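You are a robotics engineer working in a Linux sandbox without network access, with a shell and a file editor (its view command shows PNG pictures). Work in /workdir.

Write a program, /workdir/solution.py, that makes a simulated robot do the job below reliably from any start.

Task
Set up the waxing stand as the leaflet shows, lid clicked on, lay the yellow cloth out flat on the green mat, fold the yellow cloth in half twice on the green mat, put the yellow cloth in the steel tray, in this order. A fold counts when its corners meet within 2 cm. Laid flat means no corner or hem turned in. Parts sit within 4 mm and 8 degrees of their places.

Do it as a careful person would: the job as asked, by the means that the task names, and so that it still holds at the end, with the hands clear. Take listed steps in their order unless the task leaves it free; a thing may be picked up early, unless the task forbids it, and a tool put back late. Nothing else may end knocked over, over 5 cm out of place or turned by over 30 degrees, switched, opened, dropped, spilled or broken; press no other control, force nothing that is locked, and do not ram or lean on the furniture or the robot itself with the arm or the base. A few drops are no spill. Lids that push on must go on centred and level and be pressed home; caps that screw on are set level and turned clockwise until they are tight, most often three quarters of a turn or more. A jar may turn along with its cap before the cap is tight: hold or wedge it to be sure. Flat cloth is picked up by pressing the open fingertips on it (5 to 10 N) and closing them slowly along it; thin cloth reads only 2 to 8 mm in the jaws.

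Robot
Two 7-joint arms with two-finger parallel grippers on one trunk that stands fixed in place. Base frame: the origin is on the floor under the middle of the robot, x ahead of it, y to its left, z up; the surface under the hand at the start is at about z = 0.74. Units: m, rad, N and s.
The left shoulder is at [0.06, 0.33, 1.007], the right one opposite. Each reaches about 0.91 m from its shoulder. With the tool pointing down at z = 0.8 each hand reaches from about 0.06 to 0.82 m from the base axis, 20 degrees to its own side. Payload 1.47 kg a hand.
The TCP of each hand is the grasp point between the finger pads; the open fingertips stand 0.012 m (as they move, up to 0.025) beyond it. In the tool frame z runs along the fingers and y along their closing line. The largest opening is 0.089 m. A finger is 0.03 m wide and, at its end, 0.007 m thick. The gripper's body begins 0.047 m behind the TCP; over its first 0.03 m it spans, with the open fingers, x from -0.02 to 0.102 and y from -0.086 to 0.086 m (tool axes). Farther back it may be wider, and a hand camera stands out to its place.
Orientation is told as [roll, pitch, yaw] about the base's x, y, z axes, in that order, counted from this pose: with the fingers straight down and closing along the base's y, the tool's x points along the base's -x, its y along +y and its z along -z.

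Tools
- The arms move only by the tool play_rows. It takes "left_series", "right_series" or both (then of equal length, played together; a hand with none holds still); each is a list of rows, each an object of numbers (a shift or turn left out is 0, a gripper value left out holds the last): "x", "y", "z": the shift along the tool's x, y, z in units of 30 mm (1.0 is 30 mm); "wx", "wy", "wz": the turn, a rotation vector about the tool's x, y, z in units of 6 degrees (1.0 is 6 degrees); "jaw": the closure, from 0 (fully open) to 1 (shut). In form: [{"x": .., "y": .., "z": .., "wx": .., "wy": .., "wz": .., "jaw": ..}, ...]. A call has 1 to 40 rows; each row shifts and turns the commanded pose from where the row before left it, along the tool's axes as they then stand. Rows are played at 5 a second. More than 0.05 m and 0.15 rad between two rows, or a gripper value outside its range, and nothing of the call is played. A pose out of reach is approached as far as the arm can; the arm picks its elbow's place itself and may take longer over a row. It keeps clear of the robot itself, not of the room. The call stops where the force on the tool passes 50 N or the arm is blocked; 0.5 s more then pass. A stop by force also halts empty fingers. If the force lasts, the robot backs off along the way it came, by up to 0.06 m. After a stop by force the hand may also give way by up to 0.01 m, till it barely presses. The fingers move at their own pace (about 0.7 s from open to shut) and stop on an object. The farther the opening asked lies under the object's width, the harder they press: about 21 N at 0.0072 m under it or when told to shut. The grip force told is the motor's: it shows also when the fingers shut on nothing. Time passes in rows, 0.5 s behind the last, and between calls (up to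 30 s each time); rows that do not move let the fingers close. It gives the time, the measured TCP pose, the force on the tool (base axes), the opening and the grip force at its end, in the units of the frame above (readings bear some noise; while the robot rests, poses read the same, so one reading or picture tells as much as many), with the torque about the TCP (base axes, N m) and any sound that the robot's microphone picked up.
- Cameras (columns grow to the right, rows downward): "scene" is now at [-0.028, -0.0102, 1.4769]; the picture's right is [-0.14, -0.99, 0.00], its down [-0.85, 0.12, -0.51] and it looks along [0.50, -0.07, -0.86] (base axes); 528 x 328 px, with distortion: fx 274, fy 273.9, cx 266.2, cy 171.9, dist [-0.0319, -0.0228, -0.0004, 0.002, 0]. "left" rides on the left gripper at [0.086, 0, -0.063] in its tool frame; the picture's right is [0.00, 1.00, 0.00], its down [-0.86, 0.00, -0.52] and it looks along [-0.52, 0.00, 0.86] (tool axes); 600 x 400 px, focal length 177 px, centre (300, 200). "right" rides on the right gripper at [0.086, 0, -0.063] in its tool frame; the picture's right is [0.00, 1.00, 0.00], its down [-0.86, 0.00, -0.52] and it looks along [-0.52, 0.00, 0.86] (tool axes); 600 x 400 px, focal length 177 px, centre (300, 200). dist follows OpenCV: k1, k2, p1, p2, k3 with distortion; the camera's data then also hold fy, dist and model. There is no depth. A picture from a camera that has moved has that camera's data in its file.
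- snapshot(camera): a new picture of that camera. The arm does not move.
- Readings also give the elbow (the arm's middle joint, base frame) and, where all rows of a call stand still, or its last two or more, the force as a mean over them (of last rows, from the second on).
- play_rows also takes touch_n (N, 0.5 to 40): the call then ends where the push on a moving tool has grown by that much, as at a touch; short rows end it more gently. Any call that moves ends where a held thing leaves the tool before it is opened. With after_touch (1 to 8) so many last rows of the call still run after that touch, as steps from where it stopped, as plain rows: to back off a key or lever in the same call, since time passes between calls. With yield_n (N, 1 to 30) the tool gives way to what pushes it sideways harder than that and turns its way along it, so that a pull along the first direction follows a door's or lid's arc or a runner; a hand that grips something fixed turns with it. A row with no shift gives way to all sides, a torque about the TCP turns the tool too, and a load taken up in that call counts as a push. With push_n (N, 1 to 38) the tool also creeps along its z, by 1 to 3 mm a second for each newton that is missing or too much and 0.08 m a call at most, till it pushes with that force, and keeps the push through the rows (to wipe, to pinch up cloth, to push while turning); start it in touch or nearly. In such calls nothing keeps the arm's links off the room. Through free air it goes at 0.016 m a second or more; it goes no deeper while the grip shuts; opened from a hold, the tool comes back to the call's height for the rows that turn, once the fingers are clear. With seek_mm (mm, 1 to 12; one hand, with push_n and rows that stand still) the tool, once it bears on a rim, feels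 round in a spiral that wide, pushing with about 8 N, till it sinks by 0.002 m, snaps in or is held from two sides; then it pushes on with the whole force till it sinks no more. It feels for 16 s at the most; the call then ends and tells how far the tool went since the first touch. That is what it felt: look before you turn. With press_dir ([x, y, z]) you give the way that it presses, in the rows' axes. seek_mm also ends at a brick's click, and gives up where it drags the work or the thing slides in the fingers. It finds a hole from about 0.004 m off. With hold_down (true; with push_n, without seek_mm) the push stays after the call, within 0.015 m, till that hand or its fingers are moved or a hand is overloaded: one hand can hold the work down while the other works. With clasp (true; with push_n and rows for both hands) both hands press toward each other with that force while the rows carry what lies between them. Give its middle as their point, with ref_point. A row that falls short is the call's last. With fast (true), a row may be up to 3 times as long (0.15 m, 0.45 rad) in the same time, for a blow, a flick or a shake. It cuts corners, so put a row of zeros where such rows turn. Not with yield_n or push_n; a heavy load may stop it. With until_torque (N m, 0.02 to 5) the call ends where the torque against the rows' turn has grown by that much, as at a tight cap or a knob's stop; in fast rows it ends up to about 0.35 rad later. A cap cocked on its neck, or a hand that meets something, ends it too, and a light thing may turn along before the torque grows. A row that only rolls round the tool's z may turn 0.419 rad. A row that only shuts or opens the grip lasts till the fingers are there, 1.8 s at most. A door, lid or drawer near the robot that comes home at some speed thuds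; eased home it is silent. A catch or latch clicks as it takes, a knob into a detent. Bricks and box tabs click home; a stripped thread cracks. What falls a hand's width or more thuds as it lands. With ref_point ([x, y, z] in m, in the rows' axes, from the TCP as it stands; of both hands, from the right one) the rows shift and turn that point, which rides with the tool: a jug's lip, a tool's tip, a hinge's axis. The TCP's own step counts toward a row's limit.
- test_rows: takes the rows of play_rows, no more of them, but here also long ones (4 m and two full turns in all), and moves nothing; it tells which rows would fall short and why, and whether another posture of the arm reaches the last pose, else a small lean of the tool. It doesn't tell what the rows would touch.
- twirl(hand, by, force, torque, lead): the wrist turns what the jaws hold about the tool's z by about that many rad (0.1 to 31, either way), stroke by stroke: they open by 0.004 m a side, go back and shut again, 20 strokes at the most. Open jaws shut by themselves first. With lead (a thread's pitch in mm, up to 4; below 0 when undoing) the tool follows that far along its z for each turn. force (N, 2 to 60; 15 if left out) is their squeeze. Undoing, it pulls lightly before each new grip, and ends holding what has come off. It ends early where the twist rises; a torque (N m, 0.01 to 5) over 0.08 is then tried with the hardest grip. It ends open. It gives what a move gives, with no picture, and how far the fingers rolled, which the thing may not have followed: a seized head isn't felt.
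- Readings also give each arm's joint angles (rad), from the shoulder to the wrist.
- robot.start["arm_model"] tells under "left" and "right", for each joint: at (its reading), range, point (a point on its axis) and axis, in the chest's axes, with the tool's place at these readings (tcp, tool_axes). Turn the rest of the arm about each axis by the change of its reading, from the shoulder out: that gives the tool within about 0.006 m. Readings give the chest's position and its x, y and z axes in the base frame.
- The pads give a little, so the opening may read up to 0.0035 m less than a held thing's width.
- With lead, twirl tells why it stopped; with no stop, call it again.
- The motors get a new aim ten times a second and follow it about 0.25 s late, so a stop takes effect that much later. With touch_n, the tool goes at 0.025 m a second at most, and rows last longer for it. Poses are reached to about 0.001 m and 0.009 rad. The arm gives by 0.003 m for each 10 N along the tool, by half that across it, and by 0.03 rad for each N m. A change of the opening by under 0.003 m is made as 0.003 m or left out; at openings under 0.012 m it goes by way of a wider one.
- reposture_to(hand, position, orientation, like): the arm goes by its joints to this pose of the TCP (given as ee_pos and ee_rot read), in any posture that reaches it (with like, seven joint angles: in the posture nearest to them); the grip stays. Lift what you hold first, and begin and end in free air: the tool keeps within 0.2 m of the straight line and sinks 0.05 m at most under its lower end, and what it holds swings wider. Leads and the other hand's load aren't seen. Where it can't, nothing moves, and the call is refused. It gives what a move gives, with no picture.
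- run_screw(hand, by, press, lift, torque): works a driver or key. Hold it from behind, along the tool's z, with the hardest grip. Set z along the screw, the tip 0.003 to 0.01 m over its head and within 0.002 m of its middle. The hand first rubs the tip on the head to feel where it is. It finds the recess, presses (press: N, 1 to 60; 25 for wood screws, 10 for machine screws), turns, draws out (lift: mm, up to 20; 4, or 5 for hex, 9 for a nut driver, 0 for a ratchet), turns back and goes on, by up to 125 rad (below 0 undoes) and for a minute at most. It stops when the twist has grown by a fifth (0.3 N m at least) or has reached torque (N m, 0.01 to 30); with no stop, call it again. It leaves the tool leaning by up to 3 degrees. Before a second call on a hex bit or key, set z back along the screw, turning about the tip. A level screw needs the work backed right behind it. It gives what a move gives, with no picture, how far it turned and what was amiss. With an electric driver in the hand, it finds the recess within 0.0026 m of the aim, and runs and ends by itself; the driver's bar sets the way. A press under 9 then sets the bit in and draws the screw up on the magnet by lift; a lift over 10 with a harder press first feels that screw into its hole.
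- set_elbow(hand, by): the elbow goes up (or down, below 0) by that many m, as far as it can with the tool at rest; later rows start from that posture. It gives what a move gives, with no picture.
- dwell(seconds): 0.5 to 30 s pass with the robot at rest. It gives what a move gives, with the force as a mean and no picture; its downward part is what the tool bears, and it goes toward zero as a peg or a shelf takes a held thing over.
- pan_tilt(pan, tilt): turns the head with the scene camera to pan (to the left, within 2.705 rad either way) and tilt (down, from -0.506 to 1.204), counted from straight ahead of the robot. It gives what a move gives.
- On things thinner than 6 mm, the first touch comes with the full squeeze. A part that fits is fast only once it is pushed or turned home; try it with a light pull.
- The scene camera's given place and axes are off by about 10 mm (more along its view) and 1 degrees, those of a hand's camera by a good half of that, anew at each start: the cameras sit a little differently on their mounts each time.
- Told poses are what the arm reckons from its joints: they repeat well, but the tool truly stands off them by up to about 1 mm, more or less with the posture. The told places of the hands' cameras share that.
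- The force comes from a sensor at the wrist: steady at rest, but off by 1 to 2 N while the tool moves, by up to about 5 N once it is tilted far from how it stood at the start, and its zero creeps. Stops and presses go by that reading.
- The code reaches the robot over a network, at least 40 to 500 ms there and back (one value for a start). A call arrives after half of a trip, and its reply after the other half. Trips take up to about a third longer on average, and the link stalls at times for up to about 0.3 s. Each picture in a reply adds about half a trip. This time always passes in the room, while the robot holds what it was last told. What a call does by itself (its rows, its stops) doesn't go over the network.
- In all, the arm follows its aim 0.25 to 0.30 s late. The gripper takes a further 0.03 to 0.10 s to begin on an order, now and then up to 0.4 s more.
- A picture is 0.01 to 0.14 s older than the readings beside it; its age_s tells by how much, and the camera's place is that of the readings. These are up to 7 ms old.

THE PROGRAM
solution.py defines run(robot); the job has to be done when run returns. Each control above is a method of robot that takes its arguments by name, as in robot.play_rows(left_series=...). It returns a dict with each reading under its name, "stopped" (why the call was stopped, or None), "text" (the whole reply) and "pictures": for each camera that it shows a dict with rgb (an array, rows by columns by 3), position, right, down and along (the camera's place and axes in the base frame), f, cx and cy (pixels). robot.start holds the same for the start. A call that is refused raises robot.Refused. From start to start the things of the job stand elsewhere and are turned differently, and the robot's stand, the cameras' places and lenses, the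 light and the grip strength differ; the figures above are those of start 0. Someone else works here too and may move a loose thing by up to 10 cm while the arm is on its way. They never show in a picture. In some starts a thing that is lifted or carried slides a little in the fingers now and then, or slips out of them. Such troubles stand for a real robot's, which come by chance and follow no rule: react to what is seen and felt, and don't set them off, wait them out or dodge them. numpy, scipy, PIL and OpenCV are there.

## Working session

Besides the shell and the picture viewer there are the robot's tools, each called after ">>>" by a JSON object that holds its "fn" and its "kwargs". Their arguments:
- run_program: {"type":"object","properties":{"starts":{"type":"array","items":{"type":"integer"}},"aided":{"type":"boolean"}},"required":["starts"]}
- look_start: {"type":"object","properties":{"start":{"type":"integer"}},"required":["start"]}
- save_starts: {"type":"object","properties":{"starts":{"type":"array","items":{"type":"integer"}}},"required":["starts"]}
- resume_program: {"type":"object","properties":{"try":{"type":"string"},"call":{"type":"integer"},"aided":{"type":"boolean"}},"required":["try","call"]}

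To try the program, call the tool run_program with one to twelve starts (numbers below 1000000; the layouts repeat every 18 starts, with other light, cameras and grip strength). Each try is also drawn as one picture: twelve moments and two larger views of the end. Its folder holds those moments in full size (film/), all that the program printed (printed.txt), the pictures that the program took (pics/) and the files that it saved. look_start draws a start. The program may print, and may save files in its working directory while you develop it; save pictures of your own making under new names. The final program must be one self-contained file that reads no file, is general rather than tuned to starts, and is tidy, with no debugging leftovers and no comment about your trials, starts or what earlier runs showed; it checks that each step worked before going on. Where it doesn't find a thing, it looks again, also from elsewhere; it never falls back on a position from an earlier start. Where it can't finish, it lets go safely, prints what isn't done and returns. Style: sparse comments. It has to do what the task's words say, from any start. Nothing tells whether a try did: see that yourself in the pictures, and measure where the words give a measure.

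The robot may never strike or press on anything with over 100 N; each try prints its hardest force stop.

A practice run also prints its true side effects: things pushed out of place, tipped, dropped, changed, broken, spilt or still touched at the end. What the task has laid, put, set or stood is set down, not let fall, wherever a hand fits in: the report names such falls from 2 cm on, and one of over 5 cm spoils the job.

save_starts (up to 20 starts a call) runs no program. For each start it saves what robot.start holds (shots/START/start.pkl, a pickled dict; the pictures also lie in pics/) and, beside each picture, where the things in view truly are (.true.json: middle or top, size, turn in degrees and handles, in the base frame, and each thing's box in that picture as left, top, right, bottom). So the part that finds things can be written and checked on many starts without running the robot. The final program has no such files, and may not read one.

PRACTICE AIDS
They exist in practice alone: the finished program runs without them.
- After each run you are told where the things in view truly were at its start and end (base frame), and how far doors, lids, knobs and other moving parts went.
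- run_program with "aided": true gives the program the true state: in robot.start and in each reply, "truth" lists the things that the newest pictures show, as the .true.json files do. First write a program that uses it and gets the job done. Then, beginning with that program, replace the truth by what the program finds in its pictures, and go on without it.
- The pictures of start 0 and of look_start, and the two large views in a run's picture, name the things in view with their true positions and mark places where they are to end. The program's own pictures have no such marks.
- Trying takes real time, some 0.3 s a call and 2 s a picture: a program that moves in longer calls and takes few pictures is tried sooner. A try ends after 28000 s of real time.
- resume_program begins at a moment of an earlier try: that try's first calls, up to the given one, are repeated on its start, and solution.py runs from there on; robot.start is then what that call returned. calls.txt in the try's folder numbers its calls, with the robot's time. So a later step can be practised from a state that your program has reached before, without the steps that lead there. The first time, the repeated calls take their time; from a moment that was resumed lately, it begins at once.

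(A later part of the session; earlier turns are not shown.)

View /workdir/v/a.png

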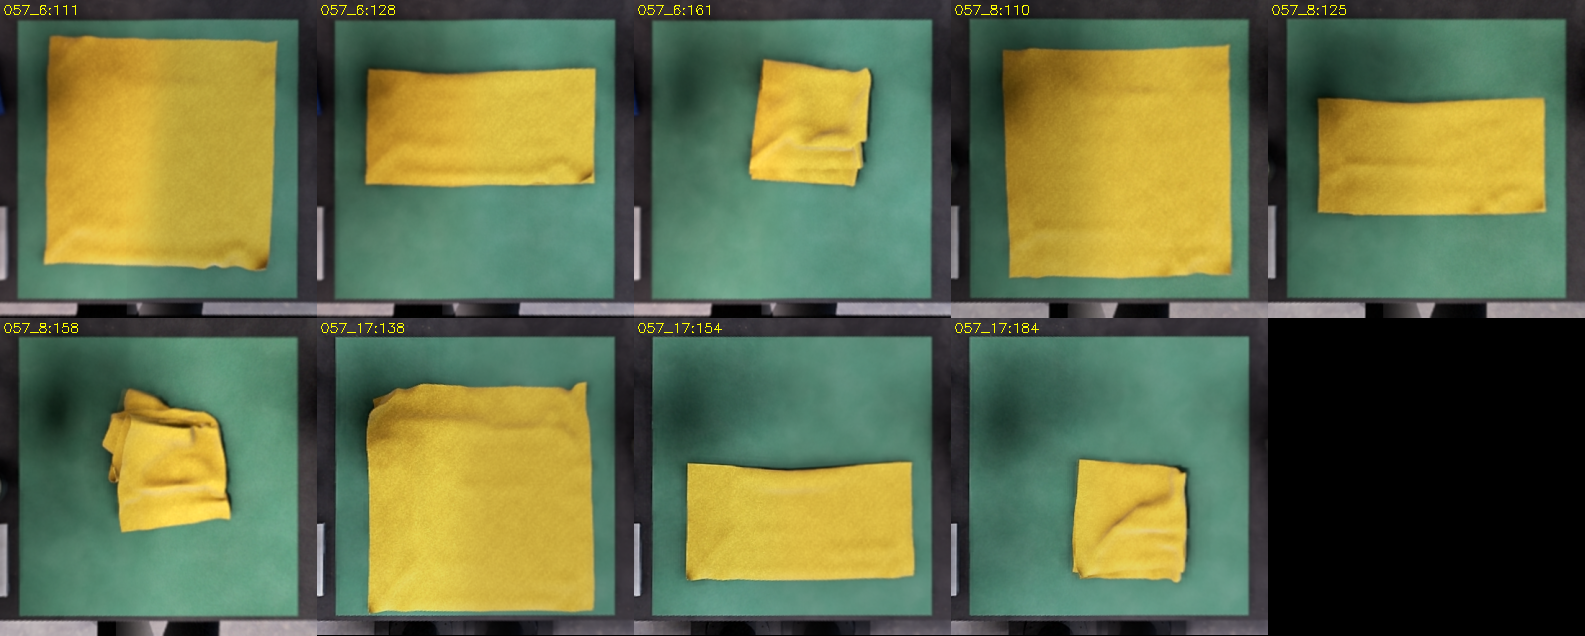

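```bash
cd /workdir && wc -l dev/*.py && cat dev/motion.py
```

```text
    77 dev/base0.py
    21 dev/cal29.py
     6 dev/cam.py
   521 dev/cloth.py
   452 dev/cloth_v1.py
   121 dev/dbg.py
    13 dev/lay.py
    80 dev/log.py
   224 dev/motion.py
    16 dev/off.py
    29 dev/run_cloth.py
    23 dev/run_spread.py
     7 dev/run_stand.py
     6 dev/run_var.py
    16 dev/run_x.py
   180 dev/site.py
   314 dev/stand.py
    17 dev/sum.py
    38 dev/t_cal.py
    21 dev/t_over.py
    22 dev/t_parts.py
    17 dev/t_tray.py
   232 dev/vision.py
  2453 total
import copy

import numpy as np
import cv2
from scipy import ndimage
from scipy.optimize import least_squares
from scipy.spatial.transform import Rotation

HANDS = ('left', 'right')
SIDE = {'left': 1, 'right': -1}
SHOULDER = {h: np.array([0.06, 0.33 * s, 1.007]) for h, s in SIDE.items()}
FINGERS_DOWN = np.diag([-1.0, 1.0, -1.0])
OPENING = 0.089
ARM_SPAN = 0.63
UP = np.array([0.0, 0.0, 1.0])


class Trouble(Exception):
    pass


def rotvec(v):
    return Rotation.from_rotvec(v).as_matrix()


def heading(a):
    return np.array([np.cos(a), np.sin(a)])


def bearing(v):
    return float(np.arctan2(v[1], v[0]))


def wrap(a, period=2 * np.pi):
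    return (a + period / 2) % period - period / 2


def unit(v):
    return np.asarray(v, float) / max(np.linalg.norm(v), 1e-9)


def at(xy, z):
    return np.array([xy[0], xy[1], z], float)


def jaw_for(width):
    return float(np.clip(1 - width / OPENING, 0, 1))


def fingertip(width):
    """How far the fingertips stand beyond the TCP."""
    return 0.012 + 0.013 * np.sqrt(max(0.0, 1 - (width / OPENING) ** 2))


def hand_boxes(width):
    """The gripper as boxes in the tool frame, each by two opposite corners; the first six are in its camera's view."""
    pad, tip = width / 2, fingertip(width)
    half = np.array([[(-0.015, pad, tip - 0.04), (0.015, pad + 0.008, tip)],
                     [(-0.016, pad, tip - 0.065), (0.016, pad + 0.021, tip - 0.038)],
                     [(-0.02, pad * 0.8, -0.06), (0.02, 0.052 + 0.4 * width, tip - 0.056)]])
    rest = [[(-0.04, -0.056, -0.3), (0.04, 0.056, -0.045)], [(0.03, -0.025, -0.1), (0.115, 0.025, -0.052)],
            [(-0.06, -0.03, -0.12), (0, 0.03, -0.075)]]
    return np.sort(np.concatenate([half, half * [1, -1, 1], rest]), axis=1)


def box_corners(box):
    return np.array(np.meshgrid(*box.T)).reshape(3, -1).T


def hand_points(pose, width):
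    """Points along the edges of the gripper's boxes."""
    points = []
    for box in hand_boxes(width):
        corners = box_corners(box)
        for i, j in zip(*np.nonzero(np.triu((corners[:, None] != corners).sum(-1) == 1))):
            points += list(np.linspace(corners[i], corners[j], 2 + int(np.linalg.norm(corners[i] - corners[j]) / 0.03)))
    return np.unique(points, axis=0) @ pose.R.T + pose.p


def clearance(pose, width, points):
    """The least distance of the gripper from a cloud of points."""
    local = ((points - pose.p) @ pose.R)[:, None]
    boxes = hand_boxes(width)
    outside = np.maximum(boxes[:, 0] - local, local - boxes[:, 1])
    return float(np.min(np.linalg.norm(np.maximum(outside, 0), axis=-1) + np.minimum(outside.max(-1), 0)))


class Pose:
    """Place of the TCP, yaw (not wrapped) and lean: the way the fingers point off the plumb line, in rad."""

    def __init__(self, p, yaw, lean=(0.0, 0.0)):
        self.p, self.yaw, self.lean = np.array(p, float), float(yaw), np.array(lean, float)

    @property
    def R(self):
        return rotvec([self.lean[1], -self.lean[0], 0]) @ rotvec([0, 0, self.yaw]) @ FINGERS_DOWN

    @staticmethod
    def of(p, R, near):
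        z = R[:, 2]
        lean = unit(z[:2]) * np.arccos(np.clip(-z[2], -1, 1))
        flat = rotvec([-lean[1], lean[0], 0]) @ R @ FINGERS_DOWN
        return Pose(p, near + wrap(bearing(flat[:2, 0]) - near), lean)

    def shifted(self, d):
        return Pose(self.p + d, self.yaw, self.lean)

    def raised(self, z):
        return Pose(at(self.p, z), self.yaw, self.lean)

    def toward(self, other, t):
        return Pose(self.p + t * (other.p - self.p), self.yaw + t * (other.yaw - self.yaw),
                    self.lean + t * (other.lean - self.lean))


def azimuth(hand, p):
    return bearing(np.asarray(p)[:2] - SHOULDER[hand][:2])


def stretch(hand, pose):
    """Distance from shoulder to wrist that the pose takes."""
    z = pose.R[:, 2]
    a = pose.p - 0.247 * z - SHOULDER[hand]
    along = a @ z
    return float(np.hypot(along, np.linalg.norm(a - along * z) - 0.076))


def wrist_room(hand, p, yaw):
    """How far the last joint stays from its ends, in rad."""
    return np.pi - 0.09 - abs(SIDE[hand] * (yaw - azimuth(hand, p)) - np.pi)


def reaching(hand, p, yaw, way=None, most=0.9):
    """The pose at p that leans no more than the reach needs."""
    way = heading(azimuth(hand, p)) if way is None else way
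    for lean in np.arange(0, most + 0.01, 0.02):
        pose = Pose(p, yaw, lean * way)
        if stretch(hand, pose) <= ARM_SPAN:
            break
    return pose


class Body:
    """Moves the arms and keeps the newest readings."""

    def __init__(self, robot):
        self.robot = robot
        self.state = dict(robot.start)
        self.aim = {h: self.pose(h) for h in HANDS}
        self.snaps = 0

    def call(self, name, **args):
        reply = getattr(self.robot, name)(**args)
        self.state.update({k: v for k, v in reply.items() if k != 'pictures'})
        self.snaps += any(line.startswith('heard') and ('snap' in line or 'click' in line)
                          for line in reply['text'].splitlines())
        return reply

    def pose(self, hand):
        p = np.array(self.state[hand + '_ee_pos'])
        R = Rotation.from_euler('xyz', self.state[hand + '_ee_rot']).as_matrix() @ FINGERS_DOWN
        near = azimuth(hand, p) + SIDE[hand] * (self.state[hand + '_joint angles'][6] + np.pi)
        return Pose.of(p, R, near)

    def width(self, hand):
        return self.state[hand + '_gripper_width']

    def force(self, hand):
        return np.array(self.state[hand + '_force'])

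    @staticmethod
    def rows_through(poses):
        rows = []
        for a, b in zip(poses, poses[1:]):
            shift = a.R.T @ (b.p - a.p) / 0.03
            turn = Rotation.from_matrix(a.R.T @ b.R).as_rotvec() / np.radians(6)
            rows.append(dict(zip(('x', 'y', 'z', 'wx', 'wy', 'wz'), map(float, (*shift, *turn)))))
        return rows

    def steps(self, routes, step):
        tracks = {h: [self.aim[h]] for h in routes}
        for leg in zip(*routes.values()):
            legs = {h: (tracks[h][-1], b) for h, b in zip(routes, leg)}
            n = max(max(np.linalg.norm(b.p - a.p) / step,
                        np.hypot(b.yaw - a.yaw, np.linalg.norm(b.lean - a.lean)) / 0.135)
                    for a, b in legs.values())
            n = max(1, int(np.ceil(n - 1e-6)))
            for h, (a, b) in legs.items():
                tracks[h] += [a.toward(b, (i + 1) / n) for i in range(n)]
        return tracks

    def follow(self, routes, step=0.045, jaw=None, rest=0, **options):
        """Takes the hands through their lists of poses; tells whether they got to the end."""
        tracks = self.steps(routes, step)
        for track in tracks.values():
            track += [track[-1]] * rest
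        count = len(next(iter(tracks.values()))) - 1
        for i in range(0, count, 40):
            series = {}
            for h, track in tracks.items():
                rows = series[h + '_series'] = self.rows_through(track[i:i + 41])
                closure = jaw.get(h) if isinstance(jaw, dict) else jaw
                if closure is not None:
                    rows[0]['jaw'] = float(closure)
            reply = self.call('play_rows', **series, **options)
            arrived = not reply['stopped']
            for h, track in tracks.items():
                goal, now = track[min(i + 40, count)], self.pose(h)
                near = np.linalg.norm(now.p - goal.p) < 0.004 and np.linalg.norm(now.R - goal.R) < 0.06
                self.aim[h] = goal if near and not reply['stopped'] else now
                arrived = arrived and near
            if not arrived:
                return False
        return True

    def go(self, hand, *poses, **options):
        return self.follow({hand: poses}, **options)

    def grip(self, hands, closures, **options):
        rows = [{'jaw': float(c)} for c in closures]
        reply = self.call('play_rows', **{h + '_series': rows for h in hands}, **options)
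        if 'push_n' in options:
            self.aim.update({h: self.pose(h) for h in hands})
        return reply
```

```bash
cd /workdir && cat dev/cloth.py
```

```text
CLOTH = 0.316
LYING = MAT_TOP + 0.002
SHUT = fingertip(0)
CORNERS = np.array([[1, -1], [1, 1], [-1, 1], [-1, -1]])


class Slipped(Trouble):
    pass


def across(v):
    return np.array([-v[1], v[0]])


def swung(pose, lean):
    """The pose leaned further about the shut fingertips."""
    leaned = Pose(pose.p, pose.yaw, pose.lean + lean)
    return leaned.shifted(SHUT * (pose.R[:, 2] - leaned.R[:, 2]))


def hands_apart(poses, width=0.003):
    return clearance(poses['left'], width, hand_points(poses['right'], width))


class Silhouette:
    """The largest yellow patch around a point, as seen from above."""

    def __init__(self, views, centre, half, z=LYING, cell=0.001, least=0.35):
        plan = self.plan = Plan(centre - half, centre + half, cell)
        total = weights = 0
        for view in views:
            laid = plan.of(view, view.tone('yellow'), z)
            weight = np.isfinite(laid) / np.linalg.norm(level(plan.xy, z) - view.position, axis=-1) ** 8
            total, weights = total + weight * np.nan_to_num(laid), weights + weight
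        image = cv2.GaussianBlur((total / np.maximum(weights, 1e-9)).astype(np.float32), (0, 0), 1)
        labels, count = ndimage.label(ndimage.binary_opening(image > least, iterations=2))
        self.mask = ndimage.binary_fill_holes(labels == 1 + np.argmax(np.bincount(labels.ravel(), minlength=2)[1:]))
        self.share = self.mask.sum() * (cell / CLOTH) ** 2
        if self:
            self.mask |= ndimage.binary_dilation(self.mask, iterations=4, mask=image > least)
            edge = max(cv2.findContours(self.mask.astype(np.uint8), cv2.RETR_EXTERNAL, cv2.CHAIN_APPROX_NONE)[0], key=len)
            self.points, self.edge = plan.xy[self.mask], plan.xy[edge[:, 0, 1], edge[:, 0, 0]]
            self.centre = self.points.mean(0)
            self.whole = not (ndimage.binary_dilation(self.mask, iterations=2) & (weights == 0)).any()

    def __bool__(self):
        return bool(self.share > 0.03)

    def thickest(self):
        depth = ndimage.distance_transform_edt(self.mask)
        return self.plan.xy[np.unravel_index(depth.argmax(), depth.shape)]

    def tip(self, way, within=0.05):
        """The point that lies farthest that way, and the direction from it into the cloth."""
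        reach = self.edge @ unit(way)
        tip = self.edge[reach > reach.max() - 0.0015]
        tip = tip[np.linalg.norm(tip - tip[len(tip) // 2], axis=1) < 0.02].mean(0)
        return tip, unit(self.points[np.linalg.norm(self.points - tip, axis=1) < within].mean(0) - tip)

    def crossing(self, point, way):
        """Where the outline is met from the point, going that way."""
        beside = self.edge[np.abs((self.edge - point) @ across(way)) < 0.02]
        reach = (beside - point) @ way
        return point + way * np.median(reach[reach > reach.max() - 0.03])

    def line(self, a, b, begin, end):
        """A straight fit to the outline beside that part of the way from a to b, as a point and a direction."""
        way = unit(b - a)
        along, off = (self.edge - a) @ way, (self.edge - a) @ across(way)
        use = (along > begin) & (along < end) & (np.abs(off) < 0.035)
        if use.sum() < 10:
            return a, way
        slope, offset = np.polyfit(along[use], off[use], 1)
        return a + offset * across(way), unit(way + slope * across(way))

    def corners(self, yaw=0.0, begin=0.02, end=0.08):
        """The four tips, anticlockwise from the far right, and where the hems beside them would meet."""
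        tips = np.array([self.tip(turned(way, yaw))[0] for way in CORNERS])
        meets = []
        for i, tip in enumerate(tips):
            (p, u), (q, v) = (self.line(tip, tips[(i + k) % 4], begin, end) for k in (1, -1))
            meet = p + u * ((q - p) @ across(v)) / np.copysign(max(abs(u @ across(v)), 0.3), u @ across(v))
            meets.append(meet if np.linalg.norm(meet - tip) < 0.04 else tip)
        return tips, np.array(meets)


class Pinch:
    """The pads land on two points; the second stays where it is, unless they are to meet half way."""

    def __init__(self, outer, inner, yaw=None, centred=False, lean=0.0, step=0.0):
        self.way, self.width = unit(inner - outer), np.linalg.norm(inner - outer)
        self.middle, self.yaw, self.lean, self.step = (outer + inner) / 2, yaw, lean, step
        self.shift = 0 if centred else self.width / 2

    @staticmethod
    def inside(point, inward, begin, end, yaw=None, centred=False, lean=0.0, step=0.0):
        return Pinch(point + begin * inward, point + end * inward, yaw, centred, lean, step)


class Cloth:
    """Handles the cloth with both hands."""

    def __init__(self, site):
        self.site, self.body = site, site.body
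        self.tray = None
        self.centre = site.mat[:2] + [np.interp(site.mat[0], (0.42, 0.58), (0.015, -0.015)), -0.008]

    def spot(self, ahead, aside, z):
        return at(self.centre + [ahead, aside], z)

    def aside(self, hand):
        side = SIDE[hand]
        y = side * max(0.42, side * self.centre[1] + 0.42)
        self.site.travel(hand, Pose([0.36, y, 1.05], side * 1.6), floor=0.92)

    def look_at(self, hand, point, height=0.2, yaw=None, half=0.2, **options):
        view = self.site.look_from(hand, at(point, MAT_TOP + height), yaw, jaw=1)
        return Silhouette([view], np.asarray(point[:2]), half, **options)

    def survey(self):
        """Both hands look at their halves of the mat."""
        mat = self.site.mat
        self.bring({h: Pose(at(mat[:2] + [0.05 - 0.1 * mat[0], side * 0.16], 0.945), side * np.pi / 2, (0, -side * 0.18))
                    for h, side in SIDE.items()}, jaw=1)
        seen = Silhouette([self.site.look(h) for h in HANDS], mat[:2], 0.25)
        log('survey', round(seen.share, 3), seen.whole); cloth_truth(); show(seen, *np.concatenate(seen.corners()))
        return seen

    def bring(self, poses, jaw=None, floor=0.81):
        """Takes empty hands to their poses; together if the way is clear."""
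        site, body = self.site, self.body
        if len(poses) == 2:
            routes = {h: [drawn_in(h, p.raised(max(p.p[2], floor))) for p in (body.aim[h], goal)] + [goal] for h, goal in poses.items()}
            tracks, cloud = body.steps(routes, 0.05), site.cloud()
            if all(hands_apart(dict(zip(tracks, pair)), 0.06) > 0.015 and
                   all(site.room(p, 0.06, cloud) > 0.008 and stretch(h, p) > 0.135 for h, p in zip(tracks, pair))
                   for pair in zip(*tracks.values())) and body.follow(routes, jaw=jaw, rest=2):
                return [site.tuck(h) for h in poses]
        for hand in sorted(poses, key=lambda h: -site.room(poses[h], OPENING, site.other_hand(h))):
            if not site.travel(hand, poses[hand], floor, jaw.get(hand) if isinstance(jaw, dict) else jaw):
                site.travel(hand, poses[hand], floor + 0.05)

    @staticmethod
    def touching(hand, point, yaw, width, z, least=0.0):
        """The pose that has the fingertips' lowest edge at the point, leaning across the jaws if the reach needs it."""
        way = heading(yaw) * np.sign(np.cos(yaw - azimuth(hand, point)))
        for lean in np.arange(least, 0.7, 0.02):
            pose = Pose(at(point, z), yaw, lean * way)
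            low = fingertip(width) * pose.R[:, 2] - 0.015 * at(way * np.cos(lean) * min(0.7, 8 * lean), np.sin(lean))
            pose = pose.shifted(-low)
            if stretch(hand, pose.shifted(0.04 * UP)) < ARM_SPAN:
                break
        return pose

    def pinch_pose(self, hand, pinch, z, cloud):
        options = []
        for turn in (-np.pi / 2, np.pi / 2):
            yaw = own_yaw(hand, pinch.middle, bearing(pinch.way) + turn)
            pose = self.touching(hand, pinch.middle, yaw, pinch.width, z, pinch.lean)
            pose = swung(pose, pinch.step / (pinch.width + 0.007) * pinch.way)
            wish = self.body.aim[hand].yaw if pinch.yaw is None else pinch.yaw
            cost = strain(hand, pose) + abs(yaw - wish) * (0.2 if pinch.yaw is None else 2)
            options.append((cost + 500 * max(0, 0.01 - self.site.room(pose, pinch.width, cloud)), turn, pose))
        return min(options)[2]

    def press(self, poses, jaws, push):
        """Sets the fingertips down on the cloth."""
        body = self.body
        self.bring({h: p.shifted(0.04 * UP) for h, p in poses.items()}, jaws)
        body.follow({h: [p] for h, p in poses.items()}, step=0.02, rest=1)
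        self.bear(jaws, push)

    def bear(self, jaws, push):
        for _ in range(3):
            self.slide({h: self.body.aim[h] for h in jaws}, {h: [jaw] * 5 for h, jaw in jaws.items()}, push)
            if all(self.body.force(h)[2] > push / 2 for h in jaws):
                break

    def slide(self, goals, jaws, push):
        """Moves the hands along the table and their jaws through the given closures, pressing all the while."""
        body, series = self.body, {}
        for hand, goal in goals.items():
            rows = body.rows_through([body.aim[hand].toward(goal, t) for t in np.linspace(0, 1, len(jaws[hand]) + 1)])
            series[hand + '_series'] = [dict(row, jaw=float(j)) for row, j in zip(rows + [{}] * 2, np.pad(jaws[hand], (0, 2), 'edge'))]
        way = {'press_dir': [float(v) for v in -body.aim[hand].R[2]]} if len(goals) == 1 else {}
        body.call('play_rows', **series, push_n=push, **way)
        body.aim.update({h: body.pose(h) for h in goals})

    def drag(self, shifts, jaws, push):
        self.slide({h: self.body.aim[h].shifted(at(shift, 0)) for h, shift in shifts.items()}, jaws, push)

    def imbalance(self, hand):
        """Where the load lies between the pads, from -1 to 1 along the tool's y."""
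        body, R = self.body, self.body.aim[hand].R
        force, torque = body.force(hand) @ R, np.array(body.state[hand + '_torque']) @ R
        return float(np.clip((torque[0] + SHUT * force[1]) / min(force[2], -1) / (body.width(hand) / 2 + 0.0035), -1, 1))

    def level_pads(self, jaws, push):
        """Rocks the hands till both pads bear: one that only hovers doesn't take the cloth along."""
        aim = self.body.aim
        for gain in (0.022, 0.018, 0.018, 0.015, 0.015):
            off = {h: self.imbalance(h) for h in jaws}
            log('  imbalance', np.array(list(off.values())).round(2), [self.body.force(h)[2] for h in jaws])
            if max(map(abs, off.values())) < 0.25:
                break
            self.slide({h: swung(aim[h], gain * o * abs(o) ** 0.5 * aim[h].R[:2, 1]) for h, o in off.items()},
                       {h: [j] * 2 for h, j in jaws.items()}, push)

    def rise(self, hands, by=0.04, **options):
        self.body.follow({h: [drawn_in(h, self.body.aim[h].shifted(by * UP))] for h in hands}, step=0.02, **options)

    def pinch(self, pinches, push=7, top=LYING):
        """Pinches up the cloth and lifts it a little; tells whether each of the hands has it."""
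        poses, cloud = {}, self.site.cloud()
        for hand, pinch in pinches.items():
            other = [self.site.other_hand(hand)] * (len(pinches) == 1) + [hand_points(p, pinch.width) for p in poses.values()]
            poses[hand] = self.pinch_pose(hand, pinch, top + 0.004, np.concatenate([cloud] + other))
        if len(poses) == 2 and hands_apart(poses, pinch.width) < 0.008:
            log('too close')
            return False
        self.press(poses, {h: jaw_for(p.width) for h, p in pinches.items()}, push)
        return self.gather(pinches, push)

    def gather(self, pinches, push):
        jaws = {h: jaw_for(p.width) for h, p in pinches.items()}
        if not any(p.step for p in pinches.values()):
            self.level_pads(jaws, push)
        self.drag({h: p.shift * p.way for h, p in pinches.items()}, {h: np.linspace(j, 1, 9)[1:] for h, j in jaws.items()}, push)
        log('pinched', [(self.body.aim[h].p, self.body.aim[h].lean.round(2), self.body.width(h)) for h in pinches])
        for _ in range(2):
            self.rise(pinches, 0.012, jaw=1, rest=2)
            if all(self.body.width(h) < 0.004 for h in pinches):
                break
        log('lifted', [self.body.width(h) for h in pinches]); cloth_truth()
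        return self.holding(*pinches)

    def holding(self, *hands):
        return all(self.body.width(h) > 0.001 for h in hands)

    def carry(self, routes, step=0.03, **options):
        body = self.body
        for leg in zip(*routes.values()):
            for _ in range(3):
                arrived = body.follow({h: [p] for h, p in zip(routes, leg)}, step=step, **options)
                if not self.holding(*routes):
                    raise Slipped('the cloth slipped out of the fingers')
                if arrived or 'touch_n' in options:
                    break

    @staticmethod
    def held(hand, point, yaw):
        return reaching(hand, point, yaw, most=1.2)

    def let_go(self, *hands):
        self.body.grip(hands, [jaw_for(0.03)] * 2)
        self.rise(hands, 0.06)

    def find(self):
        """Looks for the cloth with the head; gives a point on it."""
        site = self.site
        for pan, tilt in ((-0.35, 0.95), (0, 1.0), (-0.7, 0.9), (0.4, 0.9)):
            self.body.call('pan_tilt', pan=pan, tilt=tilt)
            seen = Silhouette([site.look('scene')], site.mat[:2] + [0, -0.1], 0.55, TABLE + 0.025, 0.004, 0.5)
            if seen.share > 0.06:
                return seen.thickest()
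        raise Trouble('the yellow cloth is not to be seen')

    def view_heap(self):
        """Finds the cloth, and at first the tray that it lies in."""
        site, point = self.site, self.find()
        for attempt in range(4):
            view = site.look_from('right', at(point, 1.08 + 0.03 * attempt), jaw=1, behind=0.06)
            for place in TRAY.search([view], point - 0.12, point + 0.12) if self.tray is None else []:
                self.tray = place
            seen = Silhouette([view], point, 0.27, TABLE + 0.015, least=0.45)
            if seen and seen.whole and self.tray is not None:
                break
            point = seen.centre if seen else self.find()
        if not seen:
            raise Trouble('the yellow cloth is not to be seen')
        return seen

    def over_rim(self, point):
        """How far the point lies outside the tray's rim, and the way along the rim there."""
        local = turned(point - self.tray[:2], -self.tray[2])
        return np.abs(local).max() - 0.109, heading(self.tray[2] + np.pi / 2 * (abs(local[0]) > abs(local[1])))

    def take_heap(self):
        """Takes the cloth with the right hand by the tip that sticks out most."""
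        for attempt in range(5):
            seen = self.view_heap()
            middle = self.tray[:2] if self.over_rim(seen.centre)[0] < 0 else seen.centre
            tip, inward = seen.tip(max(seen.edge - middle, key=np.linalg.norm), 0.06)
            place = tip + (0.038 + 0.012 * attempt) * inward
            outside, along = self.over_rim(place)
            log('heap', self.tray, true('steel tray')[0]['centre'], tip, inward, place, outside, seen.whole); show(seen, tip, place)
            if self.pinch({'right': Pinch.inside(place, along if abs(outside) < 0.04 else across(inward), -0.022, 0.022, -np.pi, True)},
                          top=TABLE + 0.03):
                return
            self.let_go('right')
        raise Trouble('the cloth could not be picked up')

    def trail(self, end, low):
        """Lets the cloth hang from the right hand and draws it out over the mat, to the right."""
        here, ahead = self.body.aim['right'], np.interp(self.centre[0], (0.4, 0.65), (0.04, -0.08))
        start, end = self.spot(ahead, 0.13, 1.19), self.spot(ahead, end, low)
        way = [at((here.p + start) / 2 if here.p[1] > self.centre[1] - 0.2 else here.p, start[2]), start]
        way += list(np.linspace(start - 0.06 * UP, end, 4))
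        yaws = np.interp(range(len(way)), (0, 1), (here.yaw, -np.pi))
        self.carry({'right': [self.held('right', p, yaw) for p, yaw in zip(way, yaws)]}, step=0.04)
        log('trailed'); cloth_truth()
        return end[:2]

    def take_tip(self, hand, way, near, yaw):
        for attempt in range(3):
            seen = self.look_at(hand, near, 0.2, yaw)
            if not seen:
                return False
            near, inward = seen.tip(way, 0.06)
            log('tip', near, inward); show(seen, near)
            place = near + (0.042 + 0.008 * attempt) * inward
            if self.pinch({hand: Pinch.inside(place, across(inward), -0.02, 0.02, yaw, centred=True)}):
                return True
            self.let_go(hand)
        return False

    def pair(self, ahead, z, gap, yaw):
        return {h: [self.held(h, self.spot(ahead, side * gap / 2, z), side * yaw)] for h, side in SIDE.items()}

    def hang(self, ahead, depth, apart, yaw):
        """Lifts the cloth till it hangs between the hands; gives their height and distance."""
        body, top = self.body, MAT_TOP + SHUT + depth + 0.015
        here = {h: body.aim[h] for h in HANDS}
        gap = np.clip(np.linalg.norm(here['left'].p - here['right'].p), min(0.2, apart), apart)
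        there = self.pair(ahead, top, gap, yaw)
        for turn in (0.5, 1, 0):
            half = {h: self.held(h, (here[h].p + there[h][0].p) / 2 + 0.03 * UP, here[h].toward(there[h][0], turn).yaw) for h in HANDS}
            room = min(hands_apart(dict(zip(HANDS, pair))) for pair in zip(*body.steps({h: [half[h]] + there[h] for h in HANDS}, 0.05).values()))
            if room > 0.012:
                break
        else:
            raise Slipped('the hands are in the way of each other')
        self.carry({h: [half[h]] + there[h] for h in HANDS})
        if gap < apart - 0.003:
            self.carry(self.pair(ahead, top, apart, yaw), step=0.006, touch_n=4)
            gap = np.linalg.norm(body.aim['left'].p - body.aim['right'].p) - (0.008 if body.state['stopped'] else 0)
        log('hanging', round(gap, 3), 'room', round(room, 3)); cloth_truth()
        return top, gap

    def lay(self, begin, end, depth, apart, yaw, low=0.785):
        begin, end = np.clip([begin, end], 0.23 - self.centre[0], [0.8, 0.9] - self.centre[0])
        top, gap = self.hang(begin, depth, apart, yaw)
        for share in (0, 0.5, 1):
            self.carry(self.pair(begin + share * (end - begin), top - 0.025 + share * (low - top + 0.025), gap, yaw))
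        log('laid'); cloth_truth()
        return gap

    def open_up(self):
        """From any state to lying roughly open, with two corners free at the far side."""
        self.aside('left')
        self.take_heap()
        hand = self.trail(-0.35, 0.84)
        if not self.take_tip('left', [0, 1], hand + [0, 0.3], 4.7):
            return False
        self.lay(-0.19, 0.12, 0.27, 0.35, np.pi)
        self.let_go('left')
        if not self.take_tip('left', [-1, 0], self.spot(-0.06, 0, 0), np.pi):
            return False
        self.lay(0.19, -0.18, 0.31, 0.25, np.pi)
        self.let_go(*HANDS)
        return True

    def spread(self, seen):
        """Lifts the cloth by its far corners, lays it down again and smooths out the pinches."""
        outer, inner, yaw = 0.014, 0.052, 0.75 * np.pi
        if not self.pinch({h: Pinch.inside(*seen.tip([1, side]), outer, inner, side * yaw) for h, side in SIDE.items()}):
            self.let_go(*HANDS)
            return False
        end = CLOTH / 2 - inner / np.sqrt(2)
        gap = self.lay(-0.19, end - 0.025, CLOTH, 2 * end, yaw, low=0.8)
        self.carry(self.pair(end - 0.012, 0.79, gap, yaw))
        self.carry(self.pair(end - 0.024, 0.772, gap, yaw), step=0.006)
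        self.bear({h: 1 for h in HANDS}, 4); cloth_truth('down')
        jaws = np.linspace(jaw_for(0.012), jaw_for(inner - outer), 8)
        self.drag({h: unit([1, side]) * (inner - outer) / 2 for h, side in SIDE.items()}, {h: jaws for h in HANDS}, 4)
        cloth_truth('opened')
        self.drag({h: np.array([0.024, side * 0.003]) for h, side in SIDE.items()}, {h: jaws[[-1] * 6] for h in HANDS}, 4)
        self.rise(HANDS)
        return True

    def square_up(self, seen):
        """Draws the corners to those of a true square, each pair of opposite ones together."""
        tips, meets = seen.corners()
        model, middle = CORNERS * CLOTH / 2, meets.mean(0)
        yaw = np.angle(np.sum(((meets - middle) @ [1, 1j]) * np.conj(model @ [1, 1j])))
        shifts = self.centre + np.clip(middle - self.centre, -0.015, 0.015) + turned(model, np.clip(yaw, -0.05, 0.05)) - meets
        log('shifts', (shifts * 1000).round().tolist(), 'blunt', (np.linalg.norm(meets - tips, axis=1) * 1000).round())
        pairs = sorted(({'left': 1, 'right': 3}, {'left': 2, 'right': 0}), key=lambda p: np.linalg.norm(meets[p['left']] - meets[p['right']]))
        moved = False
        for pair in pairs:
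            if max(np.linalg.norm(shifts[i]) for i in pair.values()) > 0.006:
                points = {h: meets[i] + 0.045 * unit(middle - meets[i]) for h, i in pair.items()}
                self.press({h: self.touching(h, p, azimuth(h, p) + SIDE[h] * (0.6 if np.linalg.norm(p - SHOULDER[h][:2]) < 0.66 else 3.14), 0, LYING + 0.004) for h, p in points.items()},
                           {h: 1 for h in HANDS}, 4)
                steps = int(max(np.linalg.norm(shifts[i]) for i in pair.values()) / 0.006) + 2
                self.drag({h: shifts[i] for h, i in pair.items()}, {h: [1] * steps for h in HANDS}, 4)
                self.rise(HANDS)
                moved = True
        return moved

    def fold_once(self, seen):
        tips, meets = seen.corners()
        middles = {'left': (meets[1] + meets[2]) / 2, 'right': (meets[0] + meets[3]) / 2}
        left = unit(middles['left'] - middles['right'])
        pinches = {h: Pinch.inside(middles[h] - side * 0.014 * left, -across(left), -0.022, 0.022, side * 1.57, True) for h, side in SIDE.items()}
        if not self.pinch(pinches, push=6):
            self.let_go(*HANDS)
            return False
        gap = np.linalg.norm(self.body.aim['left'].p - self.body.aim['right'].p)
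        top, end = MAT_TOP + SHUT + CLOTH / 2 + 0.012, np.interp(self.centre[0], (0.42, 0.55), (0.12, 0.02))
        self.carry({h: [self.body.aim[h].raised(top)] for h in HANDS}, step=0.02)
        self.carry(self.pair(end - 0.19, top, gap, 1.57), step=0.02, rest=3); cloth_truth('hang')
        self.carry(self.pair(end - 0.16, top - 0.035, gap, 1.57), step=0.02)
        self.carry(self.pair(end, 0.774, gap, 1.57), step=0.02)
        self.body.grip(HANDS, [jaw_for(0.02)])
        self.body.follow({h: [self.body.aim[h].shifted([0.04, 0, z]) for z in (0, 0.05)] for h in HANDS}, step=0.012)
        return True

    def shift(self, poses, way, *shifts, **options):
        self.carry({h: [self.leaning(h, p.shifted(d), way) for d in shifts] for h, p in poses.items()}, **options)

    @staticmethod
    def leaning(hand, pose, way):
        for lean in np.arange(0, 0.6, 0.02):
            if stretch(hand, swung(pose, lean * way)) < ARM_SPAN:
                break
        return swung(pose, lean * way)

    def take_both_layers(self, hand, hem, ahead, back=0.026, lean=0.15):
        """The pads' far edges draw the upper hem back, then their near edges come down on the lower one."""
        body, pinch = self.body, Pinch.inside(hem, across(ahead), -0.022, 0.022, centred=True)
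        jaws, point = {hand: jaw_for(pinch.width)}, hem + (0.022 - back) * ahead
        pose = Pose(at(point, LYING + 0.006 + fingertip(pinch.width)), own_yaw(hand, hem, bearing(ahead)))
        self.press({hand: swung(pose, -0.08 * ahead)}, jaws, 5)
        self.level_pads(jaws, 5)
        self.drag({hand: back * ahead}, {hand: [jaws[hand]] * 6}, 5)
        self.slide({hand: swung(body.aim[hand], (lean + 0.08) * ahead)}, {hand: [jaws[hand]] * 8}, 6)
        return self.gather({hand: pinch}, 7)

    def fold_again(self, seen, **options):
        body = self.body
        meets = seen.corners(begin=0.015, end=0.07)[1]
        hem, fold = (meets[2] + meets[3]) / 2, (meets[0] + meets[1]) / 2
        ahead = unit(fold - hem)
        hem, fold, left = seen.crossing(hem, -ahead), seen.crossing(fold, ahead), across(ahead)
        near, far = HANDS if fold[1] < 0 and fold[0] > 0.6 or fold[1] < -0.15 else HANDS[::-1]
        log('fold 2', hem, fold, near)
        self.aside(far)
        held = self.take_both_layers(near, hem, ahead, **options)
        self.site.look(near)
        if held:
            self.carry({near: [swung(body.aim[near], 0.4 * ahead - body.aim[near].lean)]})
        if not (held and self.pinch({far: Pinch.inside(fold - 0.013 * ahead, left, -0.022, 0.022, SIDE[far] * np.pi, True)})):
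            self.let_go(*HANDS)
            return False
        poses, left = {h: body.aim[h] for h in HANDS}, at(left, 0)
        base, end = poses[far].p[2], -0.08
        top = MAT_TOP + SHUT + CLOTH / 2 + 0.012 - base
        self.shift(poses, ahead, top * UP, step=0.02)
        self.shift(poses, ahead, top * UP + (end + 0.19) * left, step=0.02, rest=3); refresh(near); cloth_truth('hang')
        self.shift(poses, ahead, (top - 0.035) * UP + (end + 0.16) * left, (0.776 - base) * UP + end * left, step=0.02); cloth_truth('down')
        self.let_go(*HANDS)
        return True

    def find_tray(self):
        site, near = self.site, self.tray[:2]
        for height, within in ((1.06, 0.13), (1.14, 0.25)):
            view = site.look_from('right', at(near, height), jaw=1, behind=0.06)
            for self.tray in TRAY.search([view], near - within, near + within):
                log('tray', self.tray, TRAY.last, true('steel tray')[0]['centre'], true('steel tray')[0]['yaw'])
                return
        raise Trouble('the steel tray is not to be seen')

    def stow(self, seen, inner=0.032, step=0.004):
        """Takes the folded cloth by the middle of its last fold and lays it into the tray."""
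        body, hand = self.body, 'right'
        meets = seen.corners(begin=0.015, end=0.07)[1]
        fold, hem = (meets[0] + meets[3]) / 2, (meets[1] + meets[2]) / 2
        inward = unit(hem - fold)
        fold, hem = seen.crossing(fold, -inward), seen.crossing(hem, inward)
        log('stow', fold, hem)
        if not self.pinch({hand: Pinch.inside(fold, inward, -0.014, inner, -np.pi, step=step)}, top=LYING + 0.004):
            self.let_go(hand)
            return False
        here = body.aim[hand]
        turn = wrap(self.tray[2] - bearing(inward), np.pi / 2)
        way, depth = -turned(inward, turn), CLOTH / 2 - inner + 0.01
        end, top = depth - CLOTH / 4, MAT_TOP + SHUT + depth + 0.012
        self.carry({hand: [self.held(hand, at(here.p[:2] + 0.04 * k * inward, z), here.yaw) for k, z in ((0.7, top - 0.07), (1, top + 0.025))]}, step=0.02)
        refresh(hand); cloth_truth('hang')
        path = ((-0.2, top + 0.025), (-0.18, top), (-0.15, top - 0.03), (0, 0.78))
        self.carry({hand: [self.held(hand, at(self.tray[:2] + (end + s) * way, z), here.yaw + turn) for s, z in path]}, step=0.02)
        refresh(hand); cloth_truth('down')
        body.grip([hand], [jaw_for(0.03)])
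        body.go(hand, *(drawn_in(hand, body.aim[hand].shifted(at(s * way, z))) for s, z in ((0.025, 0.008), (0.03, 0.07))), step=0.012)
        return True

    def put_down(self):
        """Lays whatever the hands still hold onto the mat."""
        body = self.body
        hands = [h for h in HANDS if self.holding(h) and body.width(h) < 0.015]
        for hand in HANDS:
            if hand not in hands:
                self.aside(hand)
        if hands:
            middle = np.mean([body.aim[h].p for h in hands], 0)
            body.follow({h: [self.held(h, body.aim[h].p - middle + self.spot(0.05, 0, z), body.aim[h].yaw) for z in (max(middle[2], 0.9), 0.8)]
                         for h in hands}, step=0.03)
            self.let_go(*hands)
```

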